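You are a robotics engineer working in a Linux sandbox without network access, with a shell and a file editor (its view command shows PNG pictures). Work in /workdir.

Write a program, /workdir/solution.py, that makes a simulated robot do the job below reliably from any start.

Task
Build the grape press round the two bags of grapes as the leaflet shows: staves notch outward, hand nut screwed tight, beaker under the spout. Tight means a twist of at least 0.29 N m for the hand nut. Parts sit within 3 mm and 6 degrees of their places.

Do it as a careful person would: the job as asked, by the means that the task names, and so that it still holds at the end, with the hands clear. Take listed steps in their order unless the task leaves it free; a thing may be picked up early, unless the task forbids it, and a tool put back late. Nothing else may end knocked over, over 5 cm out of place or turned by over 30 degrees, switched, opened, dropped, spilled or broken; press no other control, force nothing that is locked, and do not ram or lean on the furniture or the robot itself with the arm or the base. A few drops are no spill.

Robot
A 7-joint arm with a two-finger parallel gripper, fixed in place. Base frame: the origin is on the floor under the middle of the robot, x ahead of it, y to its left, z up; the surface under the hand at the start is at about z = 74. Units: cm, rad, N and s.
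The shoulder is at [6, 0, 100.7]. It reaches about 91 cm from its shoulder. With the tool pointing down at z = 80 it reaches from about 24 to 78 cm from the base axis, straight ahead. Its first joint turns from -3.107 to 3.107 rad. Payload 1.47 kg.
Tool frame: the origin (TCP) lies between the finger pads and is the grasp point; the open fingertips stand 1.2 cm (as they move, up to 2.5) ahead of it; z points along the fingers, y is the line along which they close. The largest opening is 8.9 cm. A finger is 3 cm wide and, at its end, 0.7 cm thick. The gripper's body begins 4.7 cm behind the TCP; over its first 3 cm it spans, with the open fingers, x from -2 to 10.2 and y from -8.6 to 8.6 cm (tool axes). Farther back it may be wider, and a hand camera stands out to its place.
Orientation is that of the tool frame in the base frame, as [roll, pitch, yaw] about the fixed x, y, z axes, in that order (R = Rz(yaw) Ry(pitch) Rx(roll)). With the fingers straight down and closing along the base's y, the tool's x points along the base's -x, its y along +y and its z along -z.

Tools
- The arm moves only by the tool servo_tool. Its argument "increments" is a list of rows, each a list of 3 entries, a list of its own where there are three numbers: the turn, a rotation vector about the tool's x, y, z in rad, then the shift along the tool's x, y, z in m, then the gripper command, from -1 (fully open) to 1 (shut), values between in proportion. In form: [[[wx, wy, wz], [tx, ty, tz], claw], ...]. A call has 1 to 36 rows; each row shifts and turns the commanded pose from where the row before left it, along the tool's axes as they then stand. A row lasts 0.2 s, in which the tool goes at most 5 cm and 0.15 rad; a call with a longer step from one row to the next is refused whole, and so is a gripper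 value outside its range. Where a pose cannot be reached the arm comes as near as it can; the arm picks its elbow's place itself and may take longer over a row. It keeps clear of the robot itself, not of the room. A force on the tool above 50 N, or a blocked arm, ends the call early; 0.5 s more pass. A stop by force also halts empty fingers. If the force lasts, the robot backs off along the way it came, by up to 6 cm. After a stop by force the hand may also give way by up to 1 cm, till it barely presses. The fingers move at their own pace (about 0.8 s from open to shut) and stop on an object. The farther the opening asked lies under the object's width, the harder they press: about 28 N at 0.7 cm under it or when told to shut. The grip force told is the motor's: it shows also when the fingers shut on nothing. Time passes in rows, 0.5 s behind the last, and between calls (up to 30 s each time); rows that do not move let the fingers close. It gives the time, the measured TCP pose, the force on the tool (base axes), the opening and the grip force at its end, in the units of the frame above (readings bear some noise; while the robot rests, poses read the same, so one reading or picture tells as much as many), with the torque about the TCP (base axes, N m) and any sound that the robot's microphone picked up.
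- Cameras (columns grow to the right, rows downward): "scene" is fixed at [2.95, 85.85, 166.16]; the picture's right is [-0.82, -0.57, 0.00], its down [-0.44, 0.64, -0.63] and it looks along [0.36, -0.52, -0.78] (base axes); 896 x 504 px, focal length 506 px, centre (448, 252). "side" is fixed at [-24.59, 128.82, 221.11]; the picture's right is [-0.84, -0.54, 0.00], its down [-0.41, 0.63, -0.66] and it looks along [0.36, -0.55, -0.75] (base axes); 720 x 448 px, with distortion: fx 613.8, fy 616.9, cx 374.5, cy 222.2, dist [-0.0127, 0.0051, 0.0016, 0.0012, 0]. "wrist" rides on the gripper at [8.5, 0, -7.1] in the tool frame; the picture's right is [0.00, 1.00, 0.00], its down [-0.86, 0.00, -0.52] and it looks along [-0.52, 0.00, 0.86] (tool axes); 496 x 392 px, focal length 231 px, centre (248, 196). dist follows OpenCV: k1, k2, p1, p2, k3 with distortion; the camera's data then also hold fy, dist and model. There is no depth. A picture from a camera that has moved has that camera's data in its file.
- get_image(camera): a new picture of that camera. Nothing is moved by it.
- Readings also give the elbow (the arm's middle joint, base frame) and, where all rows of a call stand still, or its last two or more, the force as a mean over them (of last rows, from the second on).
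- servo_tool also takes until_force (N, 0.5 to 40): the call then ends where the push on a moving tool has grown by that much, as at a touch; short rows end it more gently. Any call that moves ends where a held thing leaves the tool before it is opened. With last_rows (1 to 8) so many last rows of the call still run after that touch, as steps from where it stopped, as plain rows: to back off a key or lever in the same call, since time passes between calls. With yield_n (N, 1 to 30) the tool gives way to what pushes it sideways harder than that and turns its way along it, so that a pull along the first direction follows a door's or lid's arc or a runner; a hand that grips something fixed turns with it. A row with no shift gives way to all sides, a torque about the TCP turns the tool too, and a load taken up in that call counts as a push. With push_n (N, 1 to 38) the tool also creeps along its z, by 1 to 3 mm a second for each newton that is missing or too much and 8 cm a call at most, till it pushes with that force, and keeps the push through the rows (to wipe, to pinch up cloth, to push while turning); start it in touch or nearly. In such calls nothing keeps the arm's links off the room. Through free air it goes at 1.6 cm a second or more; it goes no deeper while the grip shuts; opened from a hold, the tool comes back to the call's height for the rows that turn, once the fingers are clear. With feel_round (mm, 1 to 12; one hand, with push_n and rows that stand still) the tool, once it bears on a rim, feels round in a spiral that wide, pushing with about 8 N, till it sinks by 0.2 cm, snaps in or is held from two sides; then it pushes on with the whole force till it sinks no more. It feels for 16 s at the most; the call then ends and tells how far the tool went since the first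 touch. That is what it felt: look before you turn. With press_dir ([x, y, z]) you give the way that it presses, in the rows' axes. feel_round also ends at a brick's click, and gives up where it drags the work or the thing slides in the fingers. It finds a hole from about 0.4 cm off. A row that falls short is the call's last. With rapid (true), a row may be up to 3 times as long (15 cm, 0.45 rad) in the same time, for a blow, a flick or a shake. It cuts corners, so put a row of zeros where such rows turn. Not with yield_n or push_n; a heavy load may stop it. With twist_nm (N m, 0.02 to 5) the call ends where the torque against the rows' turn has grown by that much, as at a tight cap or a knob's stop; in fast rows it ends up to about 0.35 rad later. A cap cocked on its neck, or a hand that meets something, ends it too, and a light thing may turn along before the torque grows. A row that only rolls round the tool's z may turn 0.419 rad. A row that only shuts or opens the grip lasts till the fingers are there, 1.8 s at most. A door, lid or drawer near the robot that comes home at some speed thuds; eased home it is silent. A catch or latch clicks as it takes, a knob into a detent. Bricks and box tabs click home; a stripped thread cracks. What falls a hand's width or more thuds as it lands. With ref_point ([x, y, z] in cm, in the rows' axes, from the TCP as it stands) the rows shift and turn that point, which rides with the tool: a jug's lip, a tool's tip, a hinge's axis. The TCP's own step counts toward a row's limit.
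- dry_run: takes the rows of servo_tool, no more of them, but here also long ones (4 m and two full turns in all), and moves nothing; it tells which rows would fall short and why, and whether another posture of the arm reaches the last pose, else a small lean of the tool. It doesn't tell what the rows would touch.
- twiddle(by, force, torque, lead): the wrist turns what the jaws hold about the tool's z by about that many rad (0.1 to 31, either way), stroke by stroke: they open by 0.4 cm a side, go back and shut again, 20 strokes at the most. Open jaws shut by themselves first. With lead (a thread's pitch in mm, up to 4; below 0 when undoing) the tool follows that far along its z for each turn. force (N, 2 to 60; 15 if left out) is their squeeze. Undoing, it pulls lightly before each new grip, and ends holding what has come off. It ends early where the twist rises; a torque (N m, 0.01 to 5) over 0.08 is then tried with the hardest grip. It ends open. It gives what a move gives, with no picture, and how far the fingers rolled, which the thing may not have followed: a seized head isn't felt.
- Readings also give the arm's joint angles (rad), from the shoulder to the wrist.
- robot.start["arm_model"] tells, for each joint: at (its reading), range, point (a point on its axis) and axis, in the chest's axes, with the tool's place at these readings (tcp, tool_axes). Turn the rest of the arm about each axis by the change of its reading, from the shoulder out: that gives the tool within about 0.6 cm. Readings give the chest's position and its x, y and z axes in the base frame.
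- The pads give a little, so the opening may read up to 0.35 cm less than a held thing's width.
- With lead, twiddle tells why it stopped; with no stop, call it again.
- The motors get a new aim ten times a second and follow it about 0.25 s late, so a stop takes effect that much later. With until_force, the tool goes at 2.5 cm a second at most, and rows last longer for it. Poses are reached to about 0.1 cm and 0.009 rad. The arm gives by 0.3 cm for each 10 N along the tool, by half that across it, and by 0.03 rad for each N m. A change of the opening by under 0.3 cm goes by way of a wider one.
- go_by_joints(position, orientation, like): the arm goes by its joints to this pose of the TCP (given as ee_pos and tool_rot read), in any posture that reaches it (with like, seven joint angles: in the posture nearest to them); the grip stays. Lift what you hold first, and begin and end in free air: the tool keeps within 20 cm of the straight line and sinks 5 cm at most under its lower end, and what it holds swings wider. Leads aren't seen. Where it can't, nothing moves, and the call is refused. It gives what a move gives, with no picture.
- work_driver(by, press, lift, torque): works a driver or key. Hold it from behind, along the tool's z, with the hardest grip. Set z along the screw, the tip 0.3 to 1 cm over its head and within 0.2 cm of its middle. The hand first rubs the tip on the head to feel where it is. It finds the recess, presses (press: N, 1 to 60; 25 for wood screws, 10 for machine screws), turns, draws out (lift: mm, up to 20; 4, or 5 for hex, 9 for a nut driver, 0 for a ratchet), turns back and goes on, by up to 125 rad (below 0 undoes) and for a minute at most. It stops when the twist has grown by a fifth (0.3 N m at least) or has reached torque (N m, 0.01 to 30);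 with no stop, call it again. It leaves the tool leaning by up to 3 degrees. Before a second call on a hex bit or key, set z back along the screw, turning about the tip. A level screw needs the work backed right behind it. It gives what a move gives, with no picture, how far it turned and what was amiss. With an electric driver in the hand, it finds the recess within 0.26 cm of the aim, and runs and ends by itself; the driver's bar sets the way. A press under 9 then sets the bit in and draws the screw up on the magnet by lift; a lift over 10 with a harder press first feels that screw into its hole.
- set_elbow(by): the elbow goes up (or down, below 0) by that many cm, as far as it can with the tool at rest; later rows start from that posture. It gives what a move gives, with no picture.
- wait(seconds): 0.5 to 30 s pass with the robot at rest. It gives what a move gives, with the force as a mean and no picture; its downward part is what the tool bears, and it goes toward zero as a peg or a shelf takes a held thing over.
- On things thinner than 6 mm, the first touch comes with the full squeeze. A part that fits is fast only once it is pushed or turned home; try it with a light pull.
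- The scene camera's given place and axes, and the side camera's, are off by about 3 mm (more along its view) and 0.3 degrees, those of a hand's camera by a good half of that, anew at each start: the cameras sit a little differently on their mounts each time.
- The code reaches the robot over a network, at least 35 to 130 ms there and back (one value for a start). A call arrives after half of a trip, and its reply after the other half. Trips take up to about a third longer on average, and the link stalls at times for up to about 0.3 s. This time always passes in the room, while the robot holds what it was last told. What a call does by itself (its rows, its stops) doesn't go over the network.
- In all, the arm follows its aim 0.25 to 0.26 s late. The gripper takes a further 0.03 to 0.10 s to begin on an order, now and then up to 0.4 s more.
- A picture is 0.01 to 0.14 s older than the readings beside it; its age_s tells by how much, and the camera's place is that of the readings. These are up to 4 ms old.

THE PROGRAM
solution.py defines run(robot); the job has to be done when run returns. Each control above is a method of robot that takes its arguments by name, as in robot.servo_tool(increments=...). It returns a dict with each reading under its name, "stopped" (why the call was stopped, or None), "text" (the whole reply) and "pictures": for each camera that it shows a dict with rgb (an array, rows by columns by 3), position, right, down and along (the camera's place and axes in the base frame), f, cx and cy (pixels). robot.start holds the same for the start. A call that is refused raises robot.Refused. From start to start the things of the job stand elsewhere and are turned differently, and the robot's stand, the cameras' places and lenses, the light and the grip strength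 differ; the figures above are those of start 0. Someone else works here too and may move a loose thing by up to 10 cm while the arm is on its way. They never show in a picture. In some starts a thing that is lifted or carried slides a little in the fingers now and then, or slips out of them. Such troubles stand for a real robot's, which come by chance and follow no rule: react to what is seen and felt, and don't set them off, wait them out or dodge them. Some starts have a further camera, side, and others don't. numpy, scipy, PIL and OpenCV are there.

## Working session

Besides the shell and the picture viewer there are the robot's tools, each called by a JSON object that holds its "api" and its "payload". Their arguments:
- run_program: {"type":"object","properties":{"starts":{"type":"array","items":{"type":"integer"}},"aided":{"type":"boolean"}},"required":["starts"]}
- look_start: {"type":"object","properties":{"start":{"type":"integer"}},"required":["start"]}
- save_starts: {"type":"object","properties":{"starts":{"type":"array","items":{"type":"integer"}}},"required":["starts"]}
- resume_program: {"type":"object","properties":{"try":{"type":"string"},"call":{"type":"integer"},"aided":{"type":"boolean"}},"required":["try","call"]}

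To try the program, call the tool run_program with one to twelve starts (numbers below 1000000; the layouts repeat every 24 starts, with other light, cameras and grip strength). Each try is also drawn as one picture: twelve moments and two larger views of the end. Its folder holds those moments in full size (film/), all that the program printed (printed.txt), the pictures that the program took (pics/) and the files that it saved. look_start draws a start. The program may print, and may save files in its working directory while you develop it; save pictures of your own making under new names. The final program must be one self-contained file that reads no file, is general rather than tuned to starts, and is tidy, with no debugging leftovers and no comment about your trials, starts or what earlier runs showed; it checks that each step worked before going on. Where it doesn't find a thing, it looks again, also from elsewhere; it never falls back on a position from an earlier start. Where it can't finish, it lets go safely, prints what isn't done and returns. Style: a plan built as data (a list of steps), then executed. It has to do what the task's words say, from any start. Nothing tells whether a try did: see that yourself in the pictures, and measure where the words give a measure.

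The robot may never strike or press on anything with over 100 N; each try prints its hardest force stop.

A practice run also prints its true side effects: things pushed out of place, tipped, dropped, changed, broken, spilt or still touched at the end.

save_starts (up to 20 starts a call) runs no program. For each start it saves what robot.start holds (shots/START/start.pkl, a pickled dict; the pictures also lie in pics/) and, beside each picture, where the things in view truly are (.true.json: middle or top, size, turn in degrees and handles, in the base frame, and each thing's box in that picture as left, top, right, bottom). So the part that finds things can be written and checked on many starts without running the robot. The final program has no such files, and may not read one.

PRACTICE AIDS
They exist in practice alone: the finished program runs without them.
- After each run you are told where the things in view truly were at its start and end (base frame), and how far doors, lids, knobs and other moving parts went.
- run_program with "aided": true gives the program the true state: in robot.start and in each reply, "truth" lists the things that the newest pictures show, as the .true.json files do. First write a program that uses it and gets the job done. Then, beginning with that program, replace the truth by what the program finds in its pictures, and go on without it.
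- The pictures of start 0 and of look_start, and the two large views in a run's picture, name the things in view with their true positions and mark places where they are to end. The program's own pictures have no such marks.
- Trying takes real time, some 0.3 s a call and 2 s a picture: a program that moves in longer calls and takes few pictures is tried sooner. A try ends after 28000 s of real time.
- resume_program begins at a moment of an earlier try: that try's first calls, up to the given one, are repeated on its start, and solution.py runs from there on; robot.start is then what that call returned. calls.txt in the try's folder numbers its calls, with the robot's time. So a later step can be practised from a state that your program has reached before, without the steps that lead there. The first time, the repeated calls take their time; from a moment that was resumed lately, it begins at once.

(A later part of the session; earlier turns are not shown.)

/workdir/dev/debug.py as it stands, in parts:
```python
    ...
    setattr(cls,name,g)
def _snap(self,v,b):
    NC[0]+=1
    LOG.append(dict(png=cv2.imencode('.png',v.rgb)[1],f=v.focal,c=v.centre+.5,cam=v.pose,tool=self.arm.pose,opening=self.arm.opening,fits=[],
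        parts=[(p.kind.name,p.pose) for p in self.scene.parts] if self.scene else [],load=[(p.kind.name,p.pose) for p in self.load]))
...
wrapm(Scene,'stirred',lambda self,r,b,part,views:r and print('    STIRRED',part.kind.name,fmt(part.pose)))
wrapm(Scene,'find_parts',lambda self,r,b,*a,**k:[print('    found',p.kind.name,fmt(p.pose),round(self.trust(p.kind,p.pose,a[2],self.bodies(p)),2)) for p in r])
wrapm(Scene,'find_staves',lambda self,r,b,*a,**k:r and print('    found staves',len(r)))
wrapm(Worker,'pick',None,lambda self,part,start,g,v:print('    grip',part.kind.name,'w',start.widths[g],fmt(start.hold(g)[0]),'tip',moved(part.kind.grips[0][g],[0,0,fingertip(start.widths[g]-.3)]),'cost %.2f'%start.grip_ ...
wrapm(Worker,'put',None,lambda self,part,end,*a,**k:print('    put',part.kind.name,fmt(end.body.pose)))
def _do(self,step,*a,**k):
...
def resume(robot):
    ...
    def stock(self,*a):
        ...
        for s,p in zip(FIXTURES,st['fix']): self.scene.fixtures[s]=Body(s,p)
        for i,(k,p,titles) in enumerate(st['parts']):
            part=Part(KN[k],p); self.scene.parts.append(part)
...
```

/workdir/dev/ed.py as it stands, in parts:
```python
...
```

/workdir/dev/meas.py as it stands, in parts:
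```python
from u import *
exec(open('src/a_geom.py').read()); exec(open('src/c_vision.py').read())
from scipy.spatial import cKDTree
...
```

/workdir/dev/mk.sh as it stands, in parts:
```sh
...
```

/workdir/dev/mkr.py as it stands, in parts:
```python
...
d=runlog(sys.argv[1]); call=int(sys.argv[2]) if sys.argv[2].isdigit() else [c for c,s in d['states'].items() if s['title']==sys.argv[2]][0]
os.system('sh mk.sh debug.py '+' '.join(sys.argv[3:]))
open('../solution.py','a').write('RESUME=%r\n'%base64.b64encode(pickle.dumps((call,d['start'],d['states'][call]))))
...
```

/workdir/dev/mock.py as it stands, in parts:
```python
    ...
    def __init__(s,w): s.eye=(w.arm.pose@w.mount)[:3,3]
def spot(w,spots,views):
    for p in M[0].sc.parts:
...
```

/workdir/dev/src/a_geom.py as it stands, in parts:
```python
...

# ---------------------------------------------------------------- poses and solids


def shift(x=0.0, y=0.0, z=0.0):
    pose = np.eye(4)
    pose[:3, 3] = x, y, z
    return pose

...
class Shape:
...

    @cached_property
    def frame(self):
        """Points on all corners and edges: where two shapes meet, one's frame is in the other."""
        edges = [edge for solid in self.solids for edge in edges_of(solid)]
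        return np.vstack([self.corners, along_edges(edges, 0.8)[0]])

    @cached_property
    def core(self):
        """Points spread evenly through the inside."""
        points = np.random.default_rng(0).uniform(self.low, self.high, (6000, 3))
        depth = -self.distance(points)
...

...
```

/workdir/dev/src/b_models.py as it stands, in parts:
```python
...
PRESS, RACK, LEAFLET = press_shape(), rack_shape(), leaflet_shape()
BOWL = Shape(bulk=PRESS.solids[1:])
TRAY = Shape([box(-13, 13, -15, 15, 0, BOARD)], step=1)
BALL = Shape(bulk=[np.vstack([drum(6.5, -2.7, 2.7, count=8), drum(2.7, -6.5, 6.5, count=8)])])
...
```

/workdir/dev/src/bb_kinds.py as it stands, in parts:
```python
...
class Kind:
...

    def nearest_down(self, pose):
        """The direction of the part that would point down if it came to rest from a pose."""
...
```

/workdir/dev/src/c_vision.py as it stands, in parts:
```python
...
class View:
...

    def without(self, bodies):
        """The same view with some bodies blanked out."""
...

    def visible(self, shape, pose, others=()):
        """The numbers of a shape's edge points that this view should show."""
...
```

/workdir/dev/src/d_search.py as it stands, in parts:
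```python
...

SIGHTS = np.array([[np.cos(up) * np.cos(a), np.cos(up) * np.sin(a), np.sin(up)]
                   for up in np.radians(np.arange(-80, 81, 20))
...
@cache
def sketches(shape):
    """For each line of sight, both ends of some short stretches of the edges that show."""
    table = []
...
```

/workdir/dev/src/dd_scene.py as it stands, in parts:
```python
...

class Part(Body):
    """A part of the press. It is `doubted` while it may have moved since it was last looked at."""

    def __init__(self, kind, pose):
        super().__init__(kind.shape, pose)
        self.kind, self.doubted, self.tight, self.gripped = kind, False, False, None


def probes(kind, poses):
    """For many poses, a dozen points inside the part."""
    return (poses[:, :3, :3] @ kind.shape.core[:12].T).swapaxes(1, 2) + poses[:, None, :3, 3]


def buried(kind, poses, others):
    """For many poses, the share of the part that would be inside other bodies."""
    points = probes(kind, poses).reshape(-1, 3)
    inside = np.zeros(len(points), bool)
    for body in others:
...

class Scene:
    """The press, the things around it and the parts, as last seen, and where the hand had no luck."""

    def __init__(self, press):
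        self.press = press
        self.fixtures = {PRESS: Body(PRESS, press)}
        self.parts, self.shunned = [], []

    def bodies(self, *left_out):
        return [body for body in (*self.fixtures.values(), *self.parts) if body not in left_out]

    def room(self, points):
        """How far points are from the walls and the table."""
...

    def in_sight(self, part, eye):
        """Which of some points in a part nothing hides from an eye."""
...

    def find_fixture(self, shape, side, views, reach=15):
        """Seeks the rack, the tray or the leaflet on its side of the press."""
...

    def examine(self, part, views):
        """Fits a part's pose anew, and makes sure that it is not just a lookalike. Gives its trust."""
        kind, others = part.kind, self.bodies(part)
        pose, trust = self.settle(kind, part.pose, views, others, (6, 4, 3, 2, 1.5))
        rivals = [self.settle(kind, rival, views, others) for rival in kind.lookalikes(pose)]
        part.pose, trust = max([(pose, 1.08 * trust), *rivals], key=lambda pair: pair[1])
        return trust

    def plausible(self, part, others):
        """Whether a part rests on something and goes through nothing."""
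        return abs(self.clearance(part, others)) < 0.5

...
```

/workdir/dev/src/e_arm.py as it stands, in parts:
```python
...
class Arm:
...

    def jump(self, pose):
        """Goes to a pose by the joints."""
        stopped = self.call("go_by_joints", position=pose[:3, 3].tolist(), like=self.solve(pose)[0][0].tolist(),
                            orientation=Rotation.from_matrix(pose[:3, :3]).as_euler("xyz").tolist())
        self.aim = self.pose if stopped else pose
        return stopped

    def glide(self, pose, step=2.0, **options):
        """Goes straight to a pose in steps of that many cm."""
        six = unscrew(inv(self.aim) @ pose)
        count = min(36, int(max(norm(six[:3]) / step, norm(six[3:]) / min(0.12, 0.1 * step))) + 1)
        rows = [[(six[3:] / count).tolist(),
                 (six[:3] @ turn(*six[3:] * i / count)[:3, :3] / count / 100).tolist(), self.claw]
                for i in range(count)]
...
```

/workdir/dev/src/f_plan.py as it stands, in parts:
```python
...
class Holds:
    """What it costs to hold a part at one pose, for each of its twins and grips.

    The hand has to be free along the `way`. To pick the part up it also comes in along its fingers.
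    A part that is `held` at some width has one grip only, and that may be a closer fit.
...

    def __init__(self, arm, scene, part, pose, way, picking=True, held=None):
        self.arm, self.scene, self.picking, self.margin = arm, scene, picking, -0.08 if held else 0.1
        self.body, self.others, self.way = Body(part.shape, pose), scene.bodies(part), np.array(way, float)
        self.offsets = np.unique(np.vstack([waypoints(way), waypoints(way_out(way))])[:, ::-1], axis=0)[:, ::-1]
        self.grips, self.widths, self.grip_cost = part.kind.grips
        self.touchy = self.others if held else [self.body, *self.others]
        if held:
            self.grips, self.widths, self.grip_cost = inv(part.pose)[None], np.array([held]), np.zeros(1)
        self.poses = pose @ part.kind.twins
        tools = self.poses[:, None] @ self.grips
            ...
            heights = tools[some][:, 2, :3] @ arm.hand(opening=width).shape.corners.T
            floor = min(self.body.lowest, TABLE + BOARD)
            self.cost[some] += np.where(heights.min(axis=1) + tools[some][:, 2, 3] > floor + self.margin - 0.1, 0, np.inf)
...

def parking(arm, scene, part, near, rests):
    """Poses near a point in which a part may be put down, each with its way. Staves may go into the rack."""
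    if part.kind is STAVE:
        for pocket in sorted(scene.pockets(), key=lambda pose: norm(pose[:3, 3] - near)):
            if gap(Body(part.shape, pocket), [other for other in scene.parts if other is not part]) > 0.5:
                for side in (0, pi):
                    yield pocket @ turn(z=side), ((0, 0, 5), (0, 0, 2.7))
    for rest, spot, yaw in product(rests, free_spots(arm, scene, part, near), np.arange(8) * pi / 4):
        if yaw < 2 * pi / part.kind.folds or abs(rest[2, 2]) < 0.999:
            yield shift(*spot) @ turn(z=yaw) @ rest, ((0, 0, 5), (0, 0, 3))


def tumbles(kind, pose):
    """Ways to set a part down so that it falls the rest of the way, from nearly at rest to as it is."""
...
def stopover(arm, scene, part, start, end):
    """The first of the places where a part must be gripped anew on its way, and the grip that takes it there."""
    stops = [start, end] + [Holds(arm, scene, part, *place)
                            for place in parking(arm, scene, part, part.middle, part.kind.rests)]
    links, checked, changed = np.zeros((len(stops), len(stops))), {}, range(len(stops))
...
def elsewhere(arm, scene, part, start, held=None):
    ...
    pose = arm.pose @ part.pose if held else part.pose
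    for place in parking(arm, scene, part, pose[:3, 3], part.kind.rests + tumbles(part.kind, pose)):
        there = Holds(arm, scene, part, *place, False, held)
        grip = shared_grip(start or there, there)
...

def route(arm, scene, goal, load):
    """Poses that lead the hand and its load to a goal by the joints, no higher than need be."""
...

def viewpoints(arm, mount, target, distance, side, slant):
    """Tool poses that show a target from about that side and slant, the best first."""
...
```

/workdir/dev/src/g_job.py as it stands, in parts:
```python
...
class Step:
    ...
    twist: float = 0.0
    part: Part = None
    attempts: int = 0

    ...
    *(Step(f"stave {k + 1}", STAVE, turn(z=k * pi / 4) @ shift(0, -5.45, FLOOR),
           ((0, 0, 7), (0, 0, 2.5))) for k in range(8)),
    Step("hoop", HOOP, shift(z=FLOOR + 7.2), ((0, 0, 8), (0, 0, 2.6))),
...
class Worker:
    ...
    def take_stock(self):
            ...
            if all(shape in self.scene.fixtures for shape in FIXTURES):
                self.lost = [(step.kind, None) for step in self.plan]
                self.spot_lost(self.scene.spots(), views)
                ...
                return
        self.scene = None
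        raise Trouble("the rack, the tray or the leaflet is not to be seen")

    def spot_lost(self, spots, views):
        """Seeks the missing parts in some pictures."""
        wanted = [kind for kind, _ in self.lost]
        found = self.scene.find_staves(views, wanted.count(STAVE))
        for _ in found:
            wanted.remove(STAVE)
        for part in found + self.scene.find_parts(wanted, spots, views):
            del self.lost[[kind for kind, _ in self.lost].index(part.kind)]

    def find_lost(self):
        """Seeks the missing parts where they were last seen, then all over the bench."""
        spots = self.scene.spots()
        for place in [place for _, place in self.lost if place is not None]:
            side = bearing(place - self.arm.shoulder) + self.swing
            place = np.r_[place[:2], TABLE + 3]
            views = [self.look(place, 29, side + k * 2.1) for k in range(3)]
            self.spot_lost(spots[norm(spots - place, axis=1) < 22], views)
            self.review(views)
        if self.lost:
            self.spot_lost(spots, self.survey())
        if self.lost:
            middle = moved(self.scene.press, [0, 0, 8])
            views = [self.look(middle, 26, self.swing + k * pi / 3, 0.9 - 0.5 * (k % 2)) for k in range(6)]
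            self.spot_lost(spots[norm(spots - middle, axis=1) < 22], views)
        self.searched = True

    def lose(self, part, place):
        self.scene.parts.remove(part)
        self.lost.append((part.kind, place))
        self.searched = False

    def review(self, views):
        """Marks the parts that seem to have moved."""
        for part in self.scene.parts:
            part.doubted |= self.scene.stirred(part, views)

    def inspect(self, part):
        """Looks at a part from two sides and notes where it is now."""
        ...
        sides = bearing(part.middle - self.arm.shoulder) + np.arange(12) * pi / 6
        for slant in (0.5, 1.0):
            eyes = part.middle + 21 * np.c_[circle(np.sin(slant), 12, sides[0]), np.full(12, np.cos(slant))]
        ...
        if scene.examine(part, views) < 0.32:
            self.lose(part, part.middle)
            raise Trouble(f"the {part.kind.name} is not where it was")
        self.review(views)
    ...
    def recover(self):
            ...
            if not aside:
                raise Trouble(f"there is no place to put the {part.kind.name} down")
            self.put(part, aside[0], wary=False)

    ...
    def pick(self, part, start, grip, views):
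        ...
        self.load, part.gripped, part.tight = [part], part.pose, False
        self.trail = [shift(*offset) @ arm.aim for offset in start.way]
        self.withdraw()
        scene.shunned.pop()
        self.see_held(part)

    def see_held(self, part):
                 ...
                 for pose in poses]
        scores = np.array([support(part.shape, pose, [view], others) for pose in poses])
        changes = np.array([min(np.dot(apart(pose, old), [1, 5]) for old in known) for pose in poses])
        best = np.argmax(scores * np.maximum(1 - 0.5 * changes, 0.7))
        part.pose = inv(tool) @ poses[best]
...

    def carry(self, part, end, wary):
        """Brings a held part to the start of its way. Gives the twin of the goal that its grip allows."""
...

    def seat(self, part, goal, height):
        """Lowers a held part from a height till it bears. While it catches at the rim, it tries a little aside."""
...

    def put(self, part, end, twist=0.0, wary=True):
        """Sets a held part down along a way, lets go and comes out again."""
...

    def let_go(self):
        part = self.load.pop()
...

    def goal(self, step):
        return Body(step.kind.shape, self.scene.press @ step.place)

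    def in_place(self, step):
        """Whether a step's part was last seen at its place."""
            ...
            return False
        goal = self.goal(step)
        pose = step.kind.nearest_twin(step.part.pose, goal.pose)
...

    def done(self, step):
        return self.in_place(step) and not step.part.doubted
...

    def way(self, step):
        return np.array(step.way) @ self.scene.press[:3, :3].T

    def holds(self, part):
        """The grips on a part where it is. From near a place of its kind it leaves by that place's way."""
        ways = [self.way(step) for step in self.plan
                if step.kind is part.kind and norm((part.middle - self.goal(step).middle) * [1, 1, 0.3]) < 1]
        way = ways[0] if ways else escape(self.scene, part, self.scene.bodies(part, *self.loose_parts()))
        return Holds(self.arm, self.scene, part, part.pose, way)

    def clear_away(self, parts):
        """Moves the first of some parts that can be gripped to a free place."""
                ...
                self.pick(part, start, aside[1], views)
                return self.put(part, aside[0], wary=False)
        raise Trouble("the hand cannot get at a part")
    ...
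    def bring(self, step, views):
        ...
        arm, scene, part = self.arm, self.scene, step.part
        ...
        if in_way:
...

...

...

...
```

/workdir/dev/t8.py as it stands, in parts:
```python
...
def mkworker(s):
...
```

```bash
cd /workdir/dev; python - <<'E'
from ed import ed
ed('c_vision',('    def without(self, bodies):','    def visible('),'''    def unexplained(self, bodies):
        """The same view with the edges of some bodies blanked out, and all of the leaflet."""
        view = copy(self)
        view.ridges, view.free, view.edge_maps = self.ridges, self.free.copy(), {}
        for body in bodies:
            shape = body.shape
            chosen = self.visible(shape, body.pose, bodies)
            ends = [self.project(moved(body.pose, (shape.points + side * shape.spans)[chosen])) for side in (-0.5, 0.5)]
            cv2.polylines(view.free, list(np.int32(np.round(np.stack(ends, axis=1)))), False, 0, 2)
            if shape is LEAFLET:
                view.free[self.cover(body) > sum(self.cover(other) for other in bodies if other is not body)] = 0
        return view

''')
ed('b_models','BOWL = Shape(bulk=PRESS.solids[1:])\n','')
ed('bb_kinds','''    def nearest_down(self, pose):''','''    @cached_property
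    def slants(self):
        """Poses with the middle at the origin and, all in all, every direction of the part downward."""
        downs = [SIGHTS[0]]
        for sight in SIGHTS:
            if np.max(self.twins[:, :3, :3] @ sight @ np.transpose(downs)) < 0.97:
                downs.append(sight)
        return [shift(*-moved(pose, self.shape.middle)) @ pose for pose in map(self.resting, downs)]

    def nearest_down(self, pose):''')
ed('d_search',('SIGHTS = np.array','@cache\ndef sketches'),'\n')
ed('a_geom','''# ---------------------------------------------------------------- poses and solids

''','''# ---------------------------------------------------------------- poses and solids

SIGHTS = np.array([[np.cos(up) * np.cos(a), np.cos(up) * np.sin(a), np.sin(up)]
                   for up in np.radians(np.arange(-80, 81, 20))
                   for a in np.linspace(0, 2 * pi, round(4 + 14 * np.cos(up)), endpoint=False) + 0.1])

''')
ed('dd_scene',
('class Part(Body):','def probes'),'''class Part(Body):
    """A part of the press. It is `doubted` while it may have moved since it was last looked at."""

    def __init__(self, kind, pose):
        super().__init__(kind.shape, pose)
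        self.kind, self.doubted, self.tight, self.gripped = kind, False, False, None


class Seat(Body):
    """A place for a part of some kind, with the way of offsets that leads there."""

    def __init__(self, kind, pose, way):
        super().__init__(kind.shape, pose)
        self.kind, self.way = kind, np.array(way, float)


''',
('class Scene:','    def bodies('),'''class Scene:
    """The press, the things around it and the parts, as last seen.

    `shunned` are the tool poses where the hand had no luck, `phantoms` the parts that proved not to be there.
    """

    def __init__(self, press):
        self.press = press
        self.fixtures = {PRESS: Body(PRESS, press)}
        self.parts, self.seats, self.pockets, self.shunned, self.phantoms = [], [], [], [], []

''',
('    def in_sight(','    def find_fixture'),'''    def perches(self, spots):
        """Points over some spots where the middle of a part may be that leans or lies on something."""
        points = np.vstack([spots + [0, 0, z] for z in np.arange(1, 23)])
        near = np.min([body.shape.distance(moved(inv(body.pose), points)) for body in self.bodies()], axis=0)
        return points[(near > 0.1) & (near < 3.2)]

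    def seat_near(self, part):
        """The seat that a part is in or just above, if there is one."""
        return next((seat for seat in self.seats + self.pockets
                     if seat.kind is part.kind and norm((part.middle - seat.middle) * [1, 1, 0.3]) < 1), None)

    def in_sight(self, part, eye):
        """Which of some points in a part nothing hides from an eye."""
        points = moved(part.pose, part.shape.core[:30])
        hidden = [body.shape.hides(moved(inv(body.pose), points), moved(inv(body.pose), eye), 0)
                  for body in self.bodies(part)]
        return points[~np.any(hidden, axis=0)]

    def stirred(self, part, views):
        """Whether the views show a part's place well, and the part seems to have moved."""
        others = self.bodies(part)
        views = [view for view in views
                 if norm(view.eye - part.middle) < 34 and view.shows(self.in_sight(part, view.eye)).sum() > 20]
        if len(views) < 2:
            return False
        pose = fit(part.shape, part.pose, views, others=others)
        old, new = (support(part.shape, each, views, others) for each in (part.pose, pose))
        return new < 0.3 or (new > 1.8 * old and np.dot(apart(pose, part.pose), [1, 2]) > 0.5)

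''',
('    def examine(','    def plausible'),'''    def examine(self, part, views):
        """Fits a part's pose anew, and makes sure that it is not just a lookalike. Gives its trust."""
        kind, others, seat = part.kind, self.bodies(part), self.seat_near(part)
        starts = [kind.nearest_twin(seat.pose, part.pose)] if seat else []
        fits = [self.settle(kind, pose, views, others, (3, 2, 1.5)) for pose in starts]
        fits += [self.settle(kind, shift(z=z) @ part.pose, views, others, (6, 4, 3, 2, 1.5)) for z in (0, -0.5)]
        best = favourite(fits)
        part.pose, trust = favourite([best] + [self.settle(kind, pose, views, others) for pose in kind.lookalikes(best[0])])
        return trust

''',
'class Scene:','''def favourite(fits):
    """Of some poses with their trust the first, unless another is clearly better."""
    best = max(fits, key=lambda pair: pair[1])
    return best if best[1] > 1.08 * fits[0][1] else fits[0]


class Scene:''',
('    def plausible(',None),'''    def plausible(self, part):
        """Whether a new part would rest on something and go through nothing."""
        others = self.bodies()
        return abs(self.clearance(part, others)) < 0.5 and buried(part.kind, part.pose[None], others)[0] < 0.2

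    def candidates(self, kind, spots, rests, views):
        """The likeliest poses for a part of a kind that rests in some ways at some spots."""
        poses, scores = [], []
        for rest in rests:
            count = 24 * (1 + (kind is HOOP))
            yaws = np.arange(count // (kind.folds if rest[2, 2] > 0.999 else 1)) * 2 * pi / count
            likely = spots if kind is HOOP else spots[tint(kind, scatter(spots, [rest], [0]), views) > 0.2]
            tries = scatter(likely, [rest], yaws)
            score = likeness(kind.shape, tries, views, 4)
            best = np.argsort(-score)[:1500]
            if len(best):
                poses.append(tries[best])
                scores.append(score[best] * np.minimum(1, 0.3 + 1.2 * tint(kind, tries[best], views))
                              * np.clip(1.2 - 2 * buried(kind, tries[best], self.bodies()), 0, 1))
        if not poses:
            return []
        return search(kind.shape, leaders(kind.shape, np.vstack(poses), np.hstack(scores), 60, 2), views, 10, 4)

    def find_parts(self, wanted, spots, perches, views):
        """Seeks parts of the wanted kinds: upright, then fallen, then on other things. Adds and gives them."""
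        wanted, found, seen = list(wanted), [], []
        for stage, least in enumerate((0.52, 0.52, CREDIBLE)):
            others = self.bodies()
            blanked = [view.unexplained(others) for view in views if wanted]
            for kind in dict.fromkeys(wanted):
                places, rests = [(spots, kind.rests[:1]), (spots, kind.tipped), (perches, kind.slants)][stage]
                poses = [seat.pose for seat in self.seats + self.pockets if seat.kind is kind and self.plausible(seat)]
                for pose in (*poses, *self.candidates(kind, places, rests, blanked)):
                    seen.append(Part(kind, self.settle(kind, pose, views, others, (3, 2, 1.5))[0]))
            trusts = {part: self.belief(part, views, blanked) for part in seen if part.kind in wanted}
            for part in sorted(trusts, key=trusts.get, reverse=True):
                if trusts[part] > least and part.kind in wanted and self.plausible(part):
                    wanted.remove(part.kind)
                    found.append(part)
                    self.parts.append(part)
        return found

    def belief(self, part, views, blanked):
        """The trust in a new part. It is less if it has fallen, or was a phantom before."""
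        trust = np.mean([self.trust(part.kind, part.pose, each, self.bodies()) for each in (views, blanked)])
        fooled = sum(other.kind is part.kind and norm(other.middle - part.middle) < 1 for other in self.phantoms)
        return trust * (1 if part.pose[2, 2] > 0.7 else 0.9) * 0.85 ** fooled

    def find_staves(self, views):
        """Notes the rack's pockets, and adds the staves that stand in them."""
        self.pockets = [Seat(STAVE, self.fixtures[RACK].pose @ shift(x, y, BOARD), ((0, 0, 4.5), (0, 0, 2.7)))
                        for x, y in product((9.3, 3.1, -3.1, -9.3), (-3.1, 3.1))]
        self.parts += [Part(STAVE, pocket.pose) for pocket in self.pockets if any(
            self.trust(STAVE, pocket.pose @ turn(z=side), views, self.bodies()) > 0.26 for side in (0, pi))]
''')
ed('bb_kinds','''    @cached_property
    def slants(self):''','''    @cached_property
    def tipped(self):
        """The ways to rest, level or leaning a little to some side."""
        tips = [np.eye(4)] + [turn(*axis, 0) for axis in circle(0.35, 6)]
        return [self.resting(-(tip @ rest)[2, :3]) for rest in self.rests for tip in tips]

    @cached_property
    def slants(self):''')
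ed('f_plan',
'''    def __init__(self, arm, scene, part, pose, way, picking=True, held=None):
        self.arm, self.scene, self.picking, self.margin = arm, scene, picking, -0.08 if held else 0.1
        self.body, self.others, self.way = Body(part.shape, pose), scene.bodies(part), np.array(way, float)
        self.offsets = np.unique(np.vstack([waypoints(way), waypoints(way_out(way))])[:, ::-1], axis=0)[:, ::-1]
''','''    def __init__(self, arm, scene, part, seat, picking=True, held=None):
        self.arm, self.scene, self.picking, self.margin = arm, scene, picking, -0.08 if held else 0.1
        self.seat, self.others = seat, scene.bodies(part)
        offsets = np.vstack([waypoints(seat.way), waypoints(way_out(seat.way))])
        self.offsets = np.unique(offsets[:, ::-1], axis=0)[:, ::-1]
''','[self.body, *self.others]','[seat, *self.others]','self.poses = pose @ part.kind.twins','self.poses = seat.pose @ part.kind.twins','self.body.lowest','seat.lowest',
'"""What it costs to hold a part at one pose,','"""What it costs to hold a part at a seat,','free along the `way`.',"free along the seat's way.",
('def parking(','def tumbles'),'''def parking(arm, scene, part, near, rests):
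    """Seats near a point where a part may be put down. Staves may go into the rack."""
    for pocket in sorted(scene.pockets, key=lambda pocket: norm(pocket.middle - near)):
        if part.kind is STAVE and gap(pocket, [other for other in scene.parts if other is not part]) > 0.5:
            for side in (0, pi):
                yield Seat(STAVE, pocket.pose @ turn(z=side), pocket.way)
    for rest, spot, yaw in product(rests, free_spots(arm, scene, part, near), np.arange(8) * pi / 4):
        if yaw < 2 * pi / part.kind.folds or abs(rest[2, 2]) < 0.999:
            yield Seat(part.kind, shift(*spot) @ turn(z=yaw) @ rest, ((0, 0, 5), (0, 0, 3)))


''',
'''[Holds(arm, scene, part, *place)
                            for place in parking(''','''[Holds(arm, scene, part, seat)
                            for seat in parking(''',
'for place in parking(arm, scene, part, pose[:3, 3],','for seat in parking(arm, scene, part, pose[:3, 3],','Holds(arm, scene, part, *place, False, held)','Holds(arm, scene, part, seat, False, held)',
('def route(','def viewpoints'),'''def laden(arm, pose, load):
    """The hand and its load at a tool pose."""
    return [arm.hand(pose)] + [Body(part.shape, pose @ part.pose) for part in load]


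def raised(arm, pose, load, height):
    """As a list, the pose within reach that has hand and load above a height, unless they are there already."""
    rise = height - min(body.lowest for body in laden(arm, pose, load))
    if rise < 0.5:
        return []
    inward = unit((arm.shoulder - pose[:3, 3]) * [1, 1, 0])
    tries = np.array([shift(*(inward * pull + [0, 0, rise])) @ pose for pull in (0, 2, 4, 7, 10, 14, 18, -5, -10)])
    return list(tries[arm.solve(tries)[1]][:1])


def route(arm, scene, goal, load):
    """Poses that lead the hand and its load to a goal by the joints, no higher than need be."""
    others = scene.bodies()

    def survey(joints):
        pose = arm.forward(joints[None])[0][0]
        bodies = laden(arm, pose, load)
        room = min(scene.clearance(body, others, 2) for body in bodies + arm.links(joints))
        return pose, room, min(body.lowest for body in bodies)

    def clear(stops):
        ends, rooms, heights = zip(*map(survey, stops[[0, -1]]))
        for a, b in zip(stops, stops[1:]):
            for joints in np.linspace(a, b, int(np.abs(b - a) @ [25, 25, 15, 20, 12, 12, 4]) + 3)[1:]:
                pose, room, height = survey(joints)
                gone, ahead = (np.dot(apart(pose, end), [0.2, 1.6]) - 0.2 for end in ends)
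                if room < min(1.8, gone + min(rooms[0], 0), ahead) or height < min(CRUISE, *heights) - 0.6:
                    return False
        return True

    for height in CRUISE + np.array([0, 4, 8, 12, 15, 19, 24, 30]):
        poses = raised(arm, arm.pose, load, height) + raised(arm, goal, load, height) + [goal]
        joints, easy = arm.solve(poses)
        if easy.all() and clear(np.vstack([arm.joints, joints])):
            return poses
    return None


''')
ed('e_arm',('    def jump(','    def glide('),'''    def jump(self, pose):
        """Goes to a pose by the joints or, if the robot finds no such way, along it in straight pieces."""
        joints = self.solve(pose)[0][0]
        try:
            stopped = self.call("go_by_joints", position=pose[:3, 3].tolist(), like=joints.tolist(),
                                orientation=Rotation.from_matrix(pose[:3, :3]).as_euler("xyz").tolist())
        except Trouble:
            path = np.linspace(self.joints, joints, int(np.abs(joints - self.joints).max() / 0.3) + 2)[1:]
            return next(filter(None, map(self.glide, [*self.forward(path)[0][:-1], pose])), None)
        self.aim = self.pose if stopped else pose
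        return stopped

''')
ed('g_job',
'''    part: Part = None
''','''    seat: Seat = None
    part: Part = None
''','((0, 0, 7), (0, 0, 2.5))) for k in range(8))','((0, 0, 10.5), (0, 0, 2.5))) for k in range(8))',
('                self.lost = [(step.kind, None) for step in self.plan]','    def lose('),'''                break
        else:
            self.scene = None
            raise Trouble("the rack, the tray or the leaflet is not to be seen")
        scene = self.scene
        for step in self.plan:
            step.seat = Seat(step.kind, scene.press @ step.place, np.array(step.way) @ scene.press[:3, :3].T)
            scene.seats.append(step.seat)
        scene.find_staves(views)
        self.lost = [(step.kind, None) for step in self.plan]
        for stave in scene.parts:
            self.lost.remove((stave.kind, None))
        self.spot_lost(views)

    def spot_lost(self, views, place=None):
        """Seeks the missing parts in some pictures, all over the bench or around a place."""
        spots = self.scene.spots()
        perches = spots[:0]
        if place is not None:
            off = norm((spots - place)[:, :2], axis=1)
            spots, perches = spots[off < 24], self.scene.perches(spots[off < 15])
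        for part in self.scene.find_parts([kind for kind, _ in self.lost], spots, perches, views):
            _, last_place = self.lost.pop([kind for kind, _ in self.lost].index(part.kind))
            part.doubted = last_place is not None
        self.searched = not self.lost

    def search_around(self, place, count):
        """Seeks the missing parts around a place, in so many pictures from all sides."""
        self.swing += 0.5
        height = 9 if norm((place - self.scene.press[:3, 3])[:2]) < 12 else 4
        views = [self.look(np.r_[place[:2], TABLE + height], 29, self.swing + k * 2 * pi / count, 0.85 - 0.45 * (k % 2))
                 for k in range(count)]
        self.spot_lost(views, place)
        self.review(views)

    def find_lost(self):
        """Seeks the missing parts where they were last seen, then all over the bench, then at the press."""
        for place in [place for _, place in self.lost if place is not None]:
            if self.lost:
                self.search_around(place, 6)
        if self.lost:
            self.spot_lost(self.survey())
        if self.lost:
            self.search_around(self.scene.press[:3, 3], 8)
        self.searched = True

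''',
'for slant in (0.5, 1.0):','for slant in (0.62, 1.0):',
'''            self.lose(part, part.middle)
''','''            scene.phantoms.append(part)
            self.lose(part, part.middle)
''',
'''for offset in start.way]
        self.withdraw()
        scene.shunned.pop()
''','''for offset in start.seat.way]
        self.withdraw()
        scene.shunned.pop()
        for above in raised(arm, arm.aim, self.load, CRUISE):
            self.travel(above)
''',
'''        scores = np.array([support(part.shape, pose, [view], others) for pose in poses])
''','''        scores = np.array([support(part.shape, pose, [view], others) for pose in poses])
        scores[2:] *= [gap(Body(part.shape, pose), others) > -0.3 for pose in poses[2:]]
''',
'best = np.argmax(scores * np.maximum(1 - 0.5 * changes, 0.7))','best = np.argmin(np.where(scores >= 0.72 * scores.max(), changes - 3 * scores, np.inf))',
('    def carry(','            sure = '),'''    def carry(self, part, seat, wary):
        """Brings a held part to the start of a seat's way. Gives the twin of the seat that its grip allows."""
        for _ in range(4):
            holds = Holds(self.arm, self.scene, part, seat, False, self.width)
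            if shared_grip(holds, holds) is None:
                break
            tool, pose, _ = holds.hold(0)
            self.travel(shift(*seat.way[0]) @ tool)
''','def seat(self, part, goal, height):','def lower(self, part, goal, height):',
('    def put(','    def let_go'),'''    def put(self, part, seat, twist=0.0, wary=True):
        """Sets a held part down in a seat, lets go and comes out again."""
        goal = self.carry(part, seat, wary)
        self.scene.shunned.append(goal @ inv(part.pose))
        for offset in seat.way[1:]:
            self.enter(shift(*offset) @ goal @ inv(part.pose))
        self.lower(part, goal, seat.way[-1, 2])
        self.scene.shunned.pop()
        part.tight = twist > 0 and self.tighten(twist)
        self.let_go()
        self.trail = [shift(*offset) @ self.arm.aim for offset in way_out(seat.way)]
        self.withdraw()

''','''                raise Trouble(f"there is no place to put the {part.kind.name} down")
            self.put(part, aside[0], wary=False)''','''                raise Trouble(f"there is no place to put the {part.kind.name} down")
            self.put(part, aside[0].seat, wary=False)''','return self.put(part, aside[0], wary=False)','return self.put(part, aside[0].seat, wary=False)',
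('    def goal(self','    def in_place'),'',
('        goal = self.goal(step)','    def done('),'''        pose = step.kind.nearest_twin(step.part.pose, step.seat.pose)
        return norm(step.part.middle - step.seat.middle) < 0.27 and apart(pose, step.seat.pose)[1] < 0.09

''',
('    def way(self','    def clear_away'),'''    def holds(self, part):
        """The grips on a part where it is. From a seat it leaves by that seat's way."""
        seat = self.scene.seat_near(part)
        way = seat.way if seat else escape(self.scene, part, self.scene.bodies(part, *self.loose_parts()))
        return Holds(self.arm, self.scene, part, Seat(part.kind, part.pose, way))

''','Holds(arm, scene, part, self.goal(step).pose, self.way(step), False)','Holds(arm, scene, part, step.seat, False)',
'gap(end.body.shifted(offset), [other]) < 0.15 for offset in waypoints(end.way))]','gap(step.seat.shifted(offset), [other]) < 0.15 for offset in waypoints(step.seat.way))]',
'self.neighbours(end.body, part, 8)','self.neighbours(step.seat, part, 8)','self.put(part, there, step.twist','self.put(part, there.seat, step.twist',
'part.middle - self.goal(step).middle))','part.middle - step.seat.middle))',
'''        for part in self.loose_parts():
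            if part.doubted and part is not step.part:
                self.inspect(part)
        if self.lost and not self.searched:
            self.find_lost()
        if step.part not in self.scene.parts:
            step.part = self.choose(step)
''','''        if self.lost and not self.searched:
            self.find_lost()
        if step.part not in self.scene.parts:
            step.part = self.choose(step)
        for part in self.loose_parts():
            if part.doubted and part is not step.part:
                self.inspect(part)
''')
ed('debug.py',"self.trust(p.kind,p.pose,a[2],self.bodies(p))","self.trust(p.kind,p.pose,a[3],self.bodies(p))","r and print('    found staves',len(r))","print('    found staves',len(self.parts))","start.way.round","start.seat.way.round","fmt(end.body.pose)","fmt(end.pose)",
"        for i,(k,p,titles) in enumerate(st['parts']):","        self.scene.find_staves([])\n        for s in self.plan: s.seat=Seat(s.kind,st['press']@s.place,np.array(s.way)@st['press'][:3,:3].T);self.scene.seats.append(s.seat)\n        for i,(k,p,titles) in enumerate(st['parts']):")
ed('t6.py','st=sc.find_staves(V,8)','sc.find_staves(V);st=list(sc.parts)','sc.spots(),V)','sc.spots(),np.zeros((0,3)),V)')
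open('lib.py','a').write('''def seats(w):
    sc=w.scene;sc.find_staves([])
    for s in w.plan: s.seat=Seat(s.kind,sc.press@s.place,np.array(s.way)@sc.press[:3,:3].T);sc.seats.append(s.seat)
''')
ed('t8.py','    return w','    seats(w);return w','Holds(arm,sc,p,w.goal(st).pose,w.way(st),False)','Holds(arm,sc,p,st.seat,False)','p.pose=w.goal(st).pose','p.pose=st.seat.pose')
ed('mock.py','def spot(w,spots,views):','def spot(w,views,place=None):',"    used=[]\n","    used=[];seats(w)\n")
E
export OMP_NUM_THREADS=1 OPENBLAS_NUM_THREADS=1; python mock.py 26; time sh par.sh t6.py | sed -E 's/area [0-9]+ sup [0-9.]+ //'
```

```text
start 26
The press is built and the hand nut is tight.
26 calls 436 cpu 65
Still running in the background as job /tmp/bash_jobs.1000/cbd89274f5cb (pid 4377).
```

```bash
cat /tmp/bash_jobs.1000/cbd89274f5cb/stdout | tail -n +4
```

```text
24 st8 n11 ba63 ba54 be64 bl64 bl64 di65 pl59 pl53 nu70 ho57 wa61  33
25 st8 n11 ba69 ba67t13 be80 bl71 bl71 di86 pl76 pl59 nu79 ho68 wa72  34
26 st8 n11 ba74 ba72 be61E0.5t4 bl67 bl67 di69t12 pl58 pl52 nu58t43 ho57 wa68  52
27 st8 n11 ba76 ba72 be70 bl76 bl70 di85 pl72 pl58 nu71t39 ho67t9 wa85  51
28 st8 n11 ba68 ba66 be78 bl82 bl70 di87 pl77 pl64t20 nu79 ho72t7 wa78  35
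29 st8 n11 ba66 ba61t5 be78 bl81 bl68 di86 pl75 pl70 nu72 ho67 wa82  60
30 st8 n11 ba57 ba57 be66t15 bl78 bl56 di81 pl63 pl44t11 nu78 ho63 wa80  74
31 st8 n11 ba80 ba73 be61t17 bl76 bl65 di84 pl68 pl58 nu71t2 ho65 wa82  33
32 st8 n11 ba70 ba60 be77 bl77 bl68 di87 pl78 pl76 nu77t2 ho72 wa86  33
33 st8 n11 ba66 ba69t117 be80 bl79 bl76t13 di85t4 pl71 pl69 nu77t2 ho70 wa86  44
34 st8 n11 ba64 ba56t5 be76 bl83 bl76 di73 pl67 pl60 nu74 ho69 wa88  31
35 st8 n11 ba78 ba56 be64t20 bl72 bl75t8 di75 pl71 pl59 nu73 ho64 wa77  30
36 st8 n11 ba63t5 ba59 be75 bl83 bl71 di72 pl77 pl74 nu79 ho73 wa83  32
37 st8 n11 ba79 ba73 be59t19 bl80 bl77t8 di83 pl67 pl62t17 nu76 ho66 wa79  34
38 st8 n11 ba77 ba73t3 be82 bl76 bl74 di85 pl66 pl65 nu78 ho73 wa84  33
39 st8 n11 ba84 ba68 be81 bl79 bl67 di76 pl79 pl75 nu81 ho73 wa70t13  35
40 st8 n11 ba75 ba58 be63 bl76 bl66 di66 pl57 pl49 nu67 ho59 wa65  78
41 st8 n11 ba61 ba67t109 be57 bl76t5 bl65 di39t33 pl48 pl44 nu65 ho56 wa71  101
42 st8 n11 ba70 ba65 be58 bl80t3 bl71E0.3t1 di73 pl65 pl51 nu74t5 ho58 wa70t28  92
43 st8 n11 ba65 ba52 be61 bl65 bl53 di74 pl68 pl59 nu60 ho58 wa82  49
44 st8 n11 ba83 ba63 be75 bl83 bl65 di78 pl79 pl75 nu82 ho71t7 wa87  29
45 st8 n11 ba60 ba57E0.3 be66E0.5t17 bl71 bl68 di75t18 pl67 pl65 nu75 ho67 wa79  32
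46 st8 n11 ba70 ba62t8 be74 bl73 bl67 di75 pl77 pl73 nu70t42 ho71 wa84  48
47 st8 n11 ba71 ba63 be65 bl78 bl60 di78t15 pl72 pl68 nu77 ho66 wa74  29
```

```bash
cd /workdir/dev; cat > drop.py <<'E'

# ---- harness: let parts go on purpose, to practise the recovery
RNG=[None]; PLANNED=[None]; DROPPED=set(); CUR=[None]; RATE={'stave':.3}
wrapm(Worker,'attempt',None,lambda self,step:CUR.__setitem__(0,step.title))
def _carry(self,part,seat,*a):
    if RNG[0] is None: RNG[0]=np.random.default_rng(int(abs(self.mount[0,3])*1e6))
    r=RNG[0]
    if CUR[0] not in DROPPED and r.random()<RATE.get(part.kind.name,.5):
        tool=None
        h=Holds(self.arm,self.scene,part,seat,False,self.width)
        if shared_grip(h,h) is None: return
        poses=route(self.arm,self.scene,shift(*seat.way[0])@h.hold(0)[0],self.load)
        if not poses: return
        DROPPED.add(CUR[0])
        J=np.vstack([self.arm.joints,self.arm.solve(poses)[0]]);P=self.arm.forward(J)[0];L=np.r_[0,np.cumsum(norm(np.diff(P[:,:3,3],axis=0),axis=1)+.1)]
        u=min(r.random()*1.15,1)*L[-1];k=min(np.searchsorted(L,u),len(L)-1)
        self.follow(poses[:k-1]+[self.arm.forward((J[k-1]+(J[k]-J[k-1])*(u-L[k-1])/(L[k]-L[k-1]))[None])[0][0]])
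        print('TEST drop',part.kind.name,fmt(self.arm.pose@part.pose))
        self.arm.grip(self.width+.4);self.arm.grip(self.width+.4);self.arm.grip(0);self.expect(None)
    DROPPED.add(CUR[0])
wrapm(Worker,'carry',None,_carry)
E
cat > torque.py <<'E'

# ---- harness: feel the nut again after the job
def _feel(self,r,b):
    st=self.plan[-1]
    if not self.done(st): return
    arm=self.arm;arm.call('wait',seconds=30)
    part=st.part;h=self.holds(part);g=shared_grip(h,h);tool,pose,opening=h.hold(g);arm.grip(opening);self.travel(tool@shift(z=-4.5));self.creep(tool);arm.grip(0)
    out=[]
    for i in range(12):
        arm.call('servo_tool',increments=[[[0,0,.012],[0,0,0],1]]+[[[0,0,0],[0,0,0],1]]*2);out.append((round(bearing(arm.pose[:,0]),3),arm.reply['wrist_torque'][2]))
        if abs(out[-1][1])>.45: break
    print('TEST torque',out);arm.grip(opening);self.creep(tool@shift(z=-4.5));self.inspect(part)
wrapm(Worker,'build',_feel)
E
python - <<'E'
from ed import ed
ed('debug.py','''def _snap(self,v,b):
    NC[0]+=1
    LOG.append(dict(''','''def _snap(self,v,b):
    NC[0]+=1
    LOG.append(dict(lost=[(k.name,p) for k,p in self.lost],''')
E
sh mk.sh debug.py drop.py torque.py
```

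```text
(no output)
```

{"api": "run_program", "payload": {"starts": [26,31,35,37], "aided": true}}

```text
start 26: the program ran to its end; ended at 695 s after 386 calls; force stops 0; side effects: none; picture: runs/019_start26/film.png
truly, at the start (base frame, cm): juice beaker middle [54.3, -3.6, 76.3], turned 76.0 degrees; bag of grapes middle [59.1, 30.1, 78.0], turned 52.0 degrees; half round plate middle [46.1, 54.3, 75.3], turned 148.0 degrees; press block middle [29.9, 30.6, 75.1], turned -48.0 degrees; bag of grapes middle [55.0, 15.1, 78.0], turned -5.0 degrees; half round plate middle [76.0, 25.3, 75.3], turned 135.0 degrees; press block middle [43.8, 25.8, 76.2], turned -25.0 degrees; basket stave middle [-1.9, 62.6, 79.7], turned -44.0 degrees; basket stave middle [2.6, 58.3, 79.7], turned -44.0 degrees; basket stave middle [7.1, 54.0, 79.7], turned -44.0 degrees; basket stave middle [11.5, 49.7, 79.7], turned -44.0 degrees; basket stave middle [2.5, 67.1, 79.7], turned -44.0 degrees; basket stave middle [6.9, 62.8, 79.7], turned -44.0 degrees; basket stave middle [11.4, 58.5, 79.7], turned -44.0 degrees; basket stave middle [15.8, 54.2, 79.7], turned -44.0 degrees; basket hoop middle [19.1, 75.4, 75.9], turned 127.0 degrees
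truly, at the end (base frame, cm): juice beaker middle [42.5, 37.4, 77.5], turned 57.0 degrees; bag of grapes middle [36.4, 47.4, 84.1], turned -47.0 degrees; half round plate middle [46.1, 54.3, 75.3], turned 148.0 degrees; press block middle [29.9, 30.6, 75.1], turned -48.0 degrees; bag of grapes middle [32.5, 43.7, 84.1], turned 136.0 degrees; half round plate middle [76.0, 25.3, 75.3], turned 135.0 degrees; press block middle [43.8, 25.8, 76.2], turned -25.0 degrees; basket stave middle [-1.9, 62.6, 79.7], turned -44.0 degrees; basket stave middle [2.6, 58.3, 79.7], turned -44.0 degrees; basket stave middle [7.1, 54.0, 79.7], turned -44.0 degrees; basket stave middle [54.2, 12.3, 76.8], turned -35.0 degrees; basket stave middle [2.5, 67.1, 79.7], turned -44.0 degrees; basket stave middle [6.9, 62.8, 79.7], turned -44.0 degrees; basket stave middle [11.4, 58.5, 79.7], turned -44.0 degrees; basket stave middle [30.6, 41.6, 85.8], turned -45.0 degrees; basket hoop middle [19.1, 75.4, 75.9], turned 127.0 degrees

start 31: the program ran to its end; ended at 859 s after 484 calls; force stops 0; side effects: none; picture: runs/019_start31/film.png
truly, at the start (base frame, cm): juice beaker middle [23.6, -58.4, 76.8], turned -91.0 degrees; bag of grapes middle [36.8, -33.4, 78.0], turned 31.0 degrees; half round plate middle [55.0, -43.5, 75.3], turned 30.0 degrees; press block middle [30.8, -64.6, 75.1], turned -32.0 degrees; bag of grapes middle [38.1, -43.9, 78.0], turned -141.0 degrees; half round plate middle [11.3, -50.5, 75.3], turned -179.0 degrees; press block middle [38.4, -59.0, 76.2], turned 65.0 degrees; basket stave middle [71.7, 9.7, 79.7], turned -136.0 degrees; basket stave middle [67.3, 5.4, 79.7], turned -136.0 degrees; basket stave middle [62.8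, 1.1, 79.7], turned -136.0 degrees; basket stave middle [58.3, -3.2, 79.7], turned -136.0 degrees; basket stave middle [76.0, 5.3, 79.7], turned -136.0 degrees; basket stave middle [71.6, 0.9, 79.7], turned -136.0 degrees; basket stave middle [67.1, -3.4, 79.7], turned -136.0 degrees; basket stave middle [62.6, -7.7, 79.7], turned -136.0 degrees; basket hoop middle [74.4, -16.2, 75.9], turned 143.0 degrees
truly, at the end (base frame, cm): juice beaker middle [48.2, -31.7, 77.5], turned 76.0 degrees; bag of grapes middle [58.0, -25.8, 84.1], turned -138.0 degrees; half round plate middle [55.0, -43.5, 75.3], turned 30.0 degrees; press block middle [30.8, -64.6, 75.1], turned -32.0 degrees; bag of grapes middle [54.3, -22.0, 84.1], turned 46.0 degrees; half round plate middle [11.3, -50.5, 75.3], turned -179.0 degrees; press block middle [38.4, -59.0, 76.2], turned 65.0 degrees; basket stave middle [71.7, 9.7, 79.7], turned -136.0 degrees; basket stave middle [61.5, -23.8, 85.8], turned 90.0 degrees; basket stave middle [56.1, -29.3, 85.8], turned 0.0 degrees; basket stave middle [50.6, -23.9, 85.8], turned -90.0 degrees; basket stave middle [60.8, -14.8, 75.2], turned 46.0 degrees; basket stave middle [59.9, -27.7, 85.8], turned 45.0 degrees; basket stave middle [52.2, -27.7, 85.8], turned -45.0 degrees; basket stave middle [52.2, -20.0, 85.8], turned -135.0 degrees; basket hoop middle [30.7, -40.9, 75.9], turned 180.0 degrees

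start 35: the program ran to its end; ended at 2999 s after 1493 calls; force stops 0; side effects: none; picture: runs/019_start35/film.png
truly, at the start (base frame, cm): juice beaker middle [62.7, 7.4, 76.9], turned 23.0 degrees; bag of grapes middle [32.5, 23.4, 76.9], turned 24.0 degrees; half round plate middle [77.8, 25.2, 75.3], turned -47.0 degrees; press block middle [23.9, 30.3, 75.1], turned -20.0 degrees; bag of grapes middle [60.5, 32.7, 78.0], turned 154.0 degrees; half round plate middle [59.8, 17.4, 76.4], turned -126.0 degrees; press block middle [71.9, 31.1, 75.7], turned -153.0 degrees; basket stave middle [-1.1, 59.0, 79.7], turned -34.0 degrees; basket stave middle [4.0, 55.5, 79.7], turned -34.0 degrees; basket stave middle [9.1, 52.0, 79.7], turned -34.0 degrees; basket stave middle [14.3, 48.6, 79.7], turned -34.0 degrees; basket stave middle [2.3, 64.1, 79.7], turned -34.0 degrees; basket stave middle [7.5, 60.6, 79.7], turned -34.0 degrees; basket stave middle [12.6, 57.2, 79.7], turned -34.0 degrees; basket stave middle [17.7, 53.7, 79.7], turned -34.0 degrees; basket hoop middle [22.8, 66.3, 75.9], turned -29.0 degrees
truly, at the end (base frame, cm): juice beaker middle [42.4, 37.4, 77.5], turned -157.0 degrees; bag of grapes middle [36.4, 47.4, 84.1], turned -48.0 degrees; half round plate middle [32.4, 43.4, 88.3], turned 135.0 degrees; press block middle [35.7, 44.3, 90.7], turned 45.0 degrees; bag of grapes middle [32.5, 43.7, 84.1], turned 135.0 degrees; half round plate middle [36.5, 47.6, 88.3], turned -45.0 degrees; press block middle [33.2, 46.8, 90.7], turned -135.0 degrees; basket stave middle [29.0, 45.5, 85.8], turned -90.0 degrees; basket stave middle [34.5, 50.9, 85.8], turned 180.0 degrees; basket stave middle [39.9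, 45.5, 85.8], turned 90.0 degrees; basket stave middle [34.5, 40.0, 85.8], turned 0.0 degrees; basket stave middle [30.6, 49.3, 85.8], turned -135.0 degrees; basket stave middle [38.3, 49.3, 85.8], turned 135.0 degrees; basket stave middle [38.3, 41.6, 85.8], turned 45.0 degrees; basket stave middle [30.6, 41.6, 85.8], turned -45.0 degrees; basket hoop middle [34.5, 45.5, 89.2], turned 135.0 degrees

start 37: the program ran to its end; ended at 869 s after 503 calls; force stops 0; side effects: none; picture: runs/019_start37/film.png
truly, at the start (base frame, cm): juice beaker middle [37.4, -24.2, 76.9], turned 94.0 degrees; bag of grapes middle [59.4, -6.9, 78.0], turned 94.0 degrees; half round plate middle [32.5, 5.2, 75.9], turned -111.0 degrees; press block middle [43.9, 0.5, 76.2], turned 65.0 degrees; bag of grapes middle [37.5, -12.9, 78.0], turned 56.0 degrees; half round plate middle [69.6, -6.1, 75.3], turned -22.0 degrees; press block middle [63.0, 7.7, 75.7], turned 86.0 degrees; basket stave middle [39.5, 63.8, 79.7], turned -103.0 degrees; basket stave middle [38.1, 57.7, 79.7], turned -103.0 degrees; basket stave middle [36.8, 51.7, 79.7], turned -103.0 degrees; basket stave middle [35.4, 45.6, 79.7], turned -103.0 degrees; basket stave middle [45.6, 62.4, 79.7], turned -103.0 degrees; basket stave middle [44.2, 56.3, 79.7], turned -103.0 degrees; basket stave middle [42.8, 50.3, 79.7], turned -103.0 degrees; basket stave middle [41.4, 44.2, 79.7], turned -103.0 degrees; basket hoop middle [55.4, 47.5, 75.9], turned -121.0 degrees
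truly, at the end (base frame, cm): juice beaker middle [51.3, 11.8, 77.5], turned 114.0 degrees; bag of grapes middle [53.2, -11.2, 77.0], turned 1.0 degrees; half round plate middle [32.5, 5.2, 75.8], turned -111.0 degrees; press block middle [43.9, 0.5, 76.2], turned 65.0 degrees; bag of grapes middle [36.2, -14.7, 78.0], turned 47.0 degrees; half round plate middle [69.6, -6.1, 75.3], turned -22.0 degrees; press block middle [71.8, 4.8, 75.1], turned 95.0 degrees; basket stave middle [39.5, 63.8, 79.7], turned -103.0 degrees; basket stave middle [38.1, 57.7, 79.7], turned -103.0 degrees; basket stave middle [36.8, 51.7, 79.7], turned -103.0 degrees; basket stave middle [35.4, 45.6, 79.7], turned -103.0 degrees; basket stave middle [45.6, 62.4, 79.7], turned -103.0 degrees; basket stave middle [44.2, 56.3, 79.7], turned -103.0 degrees; basket stave middle [42.8, 50.3, 79.7], turned -103.0 degrees; basket stave middle [41.4, 44.2, 79.7], turned -103.0 degrees; basket hoop middle [55.4, 47.5, 75.9], turned -121.0 degrees
```

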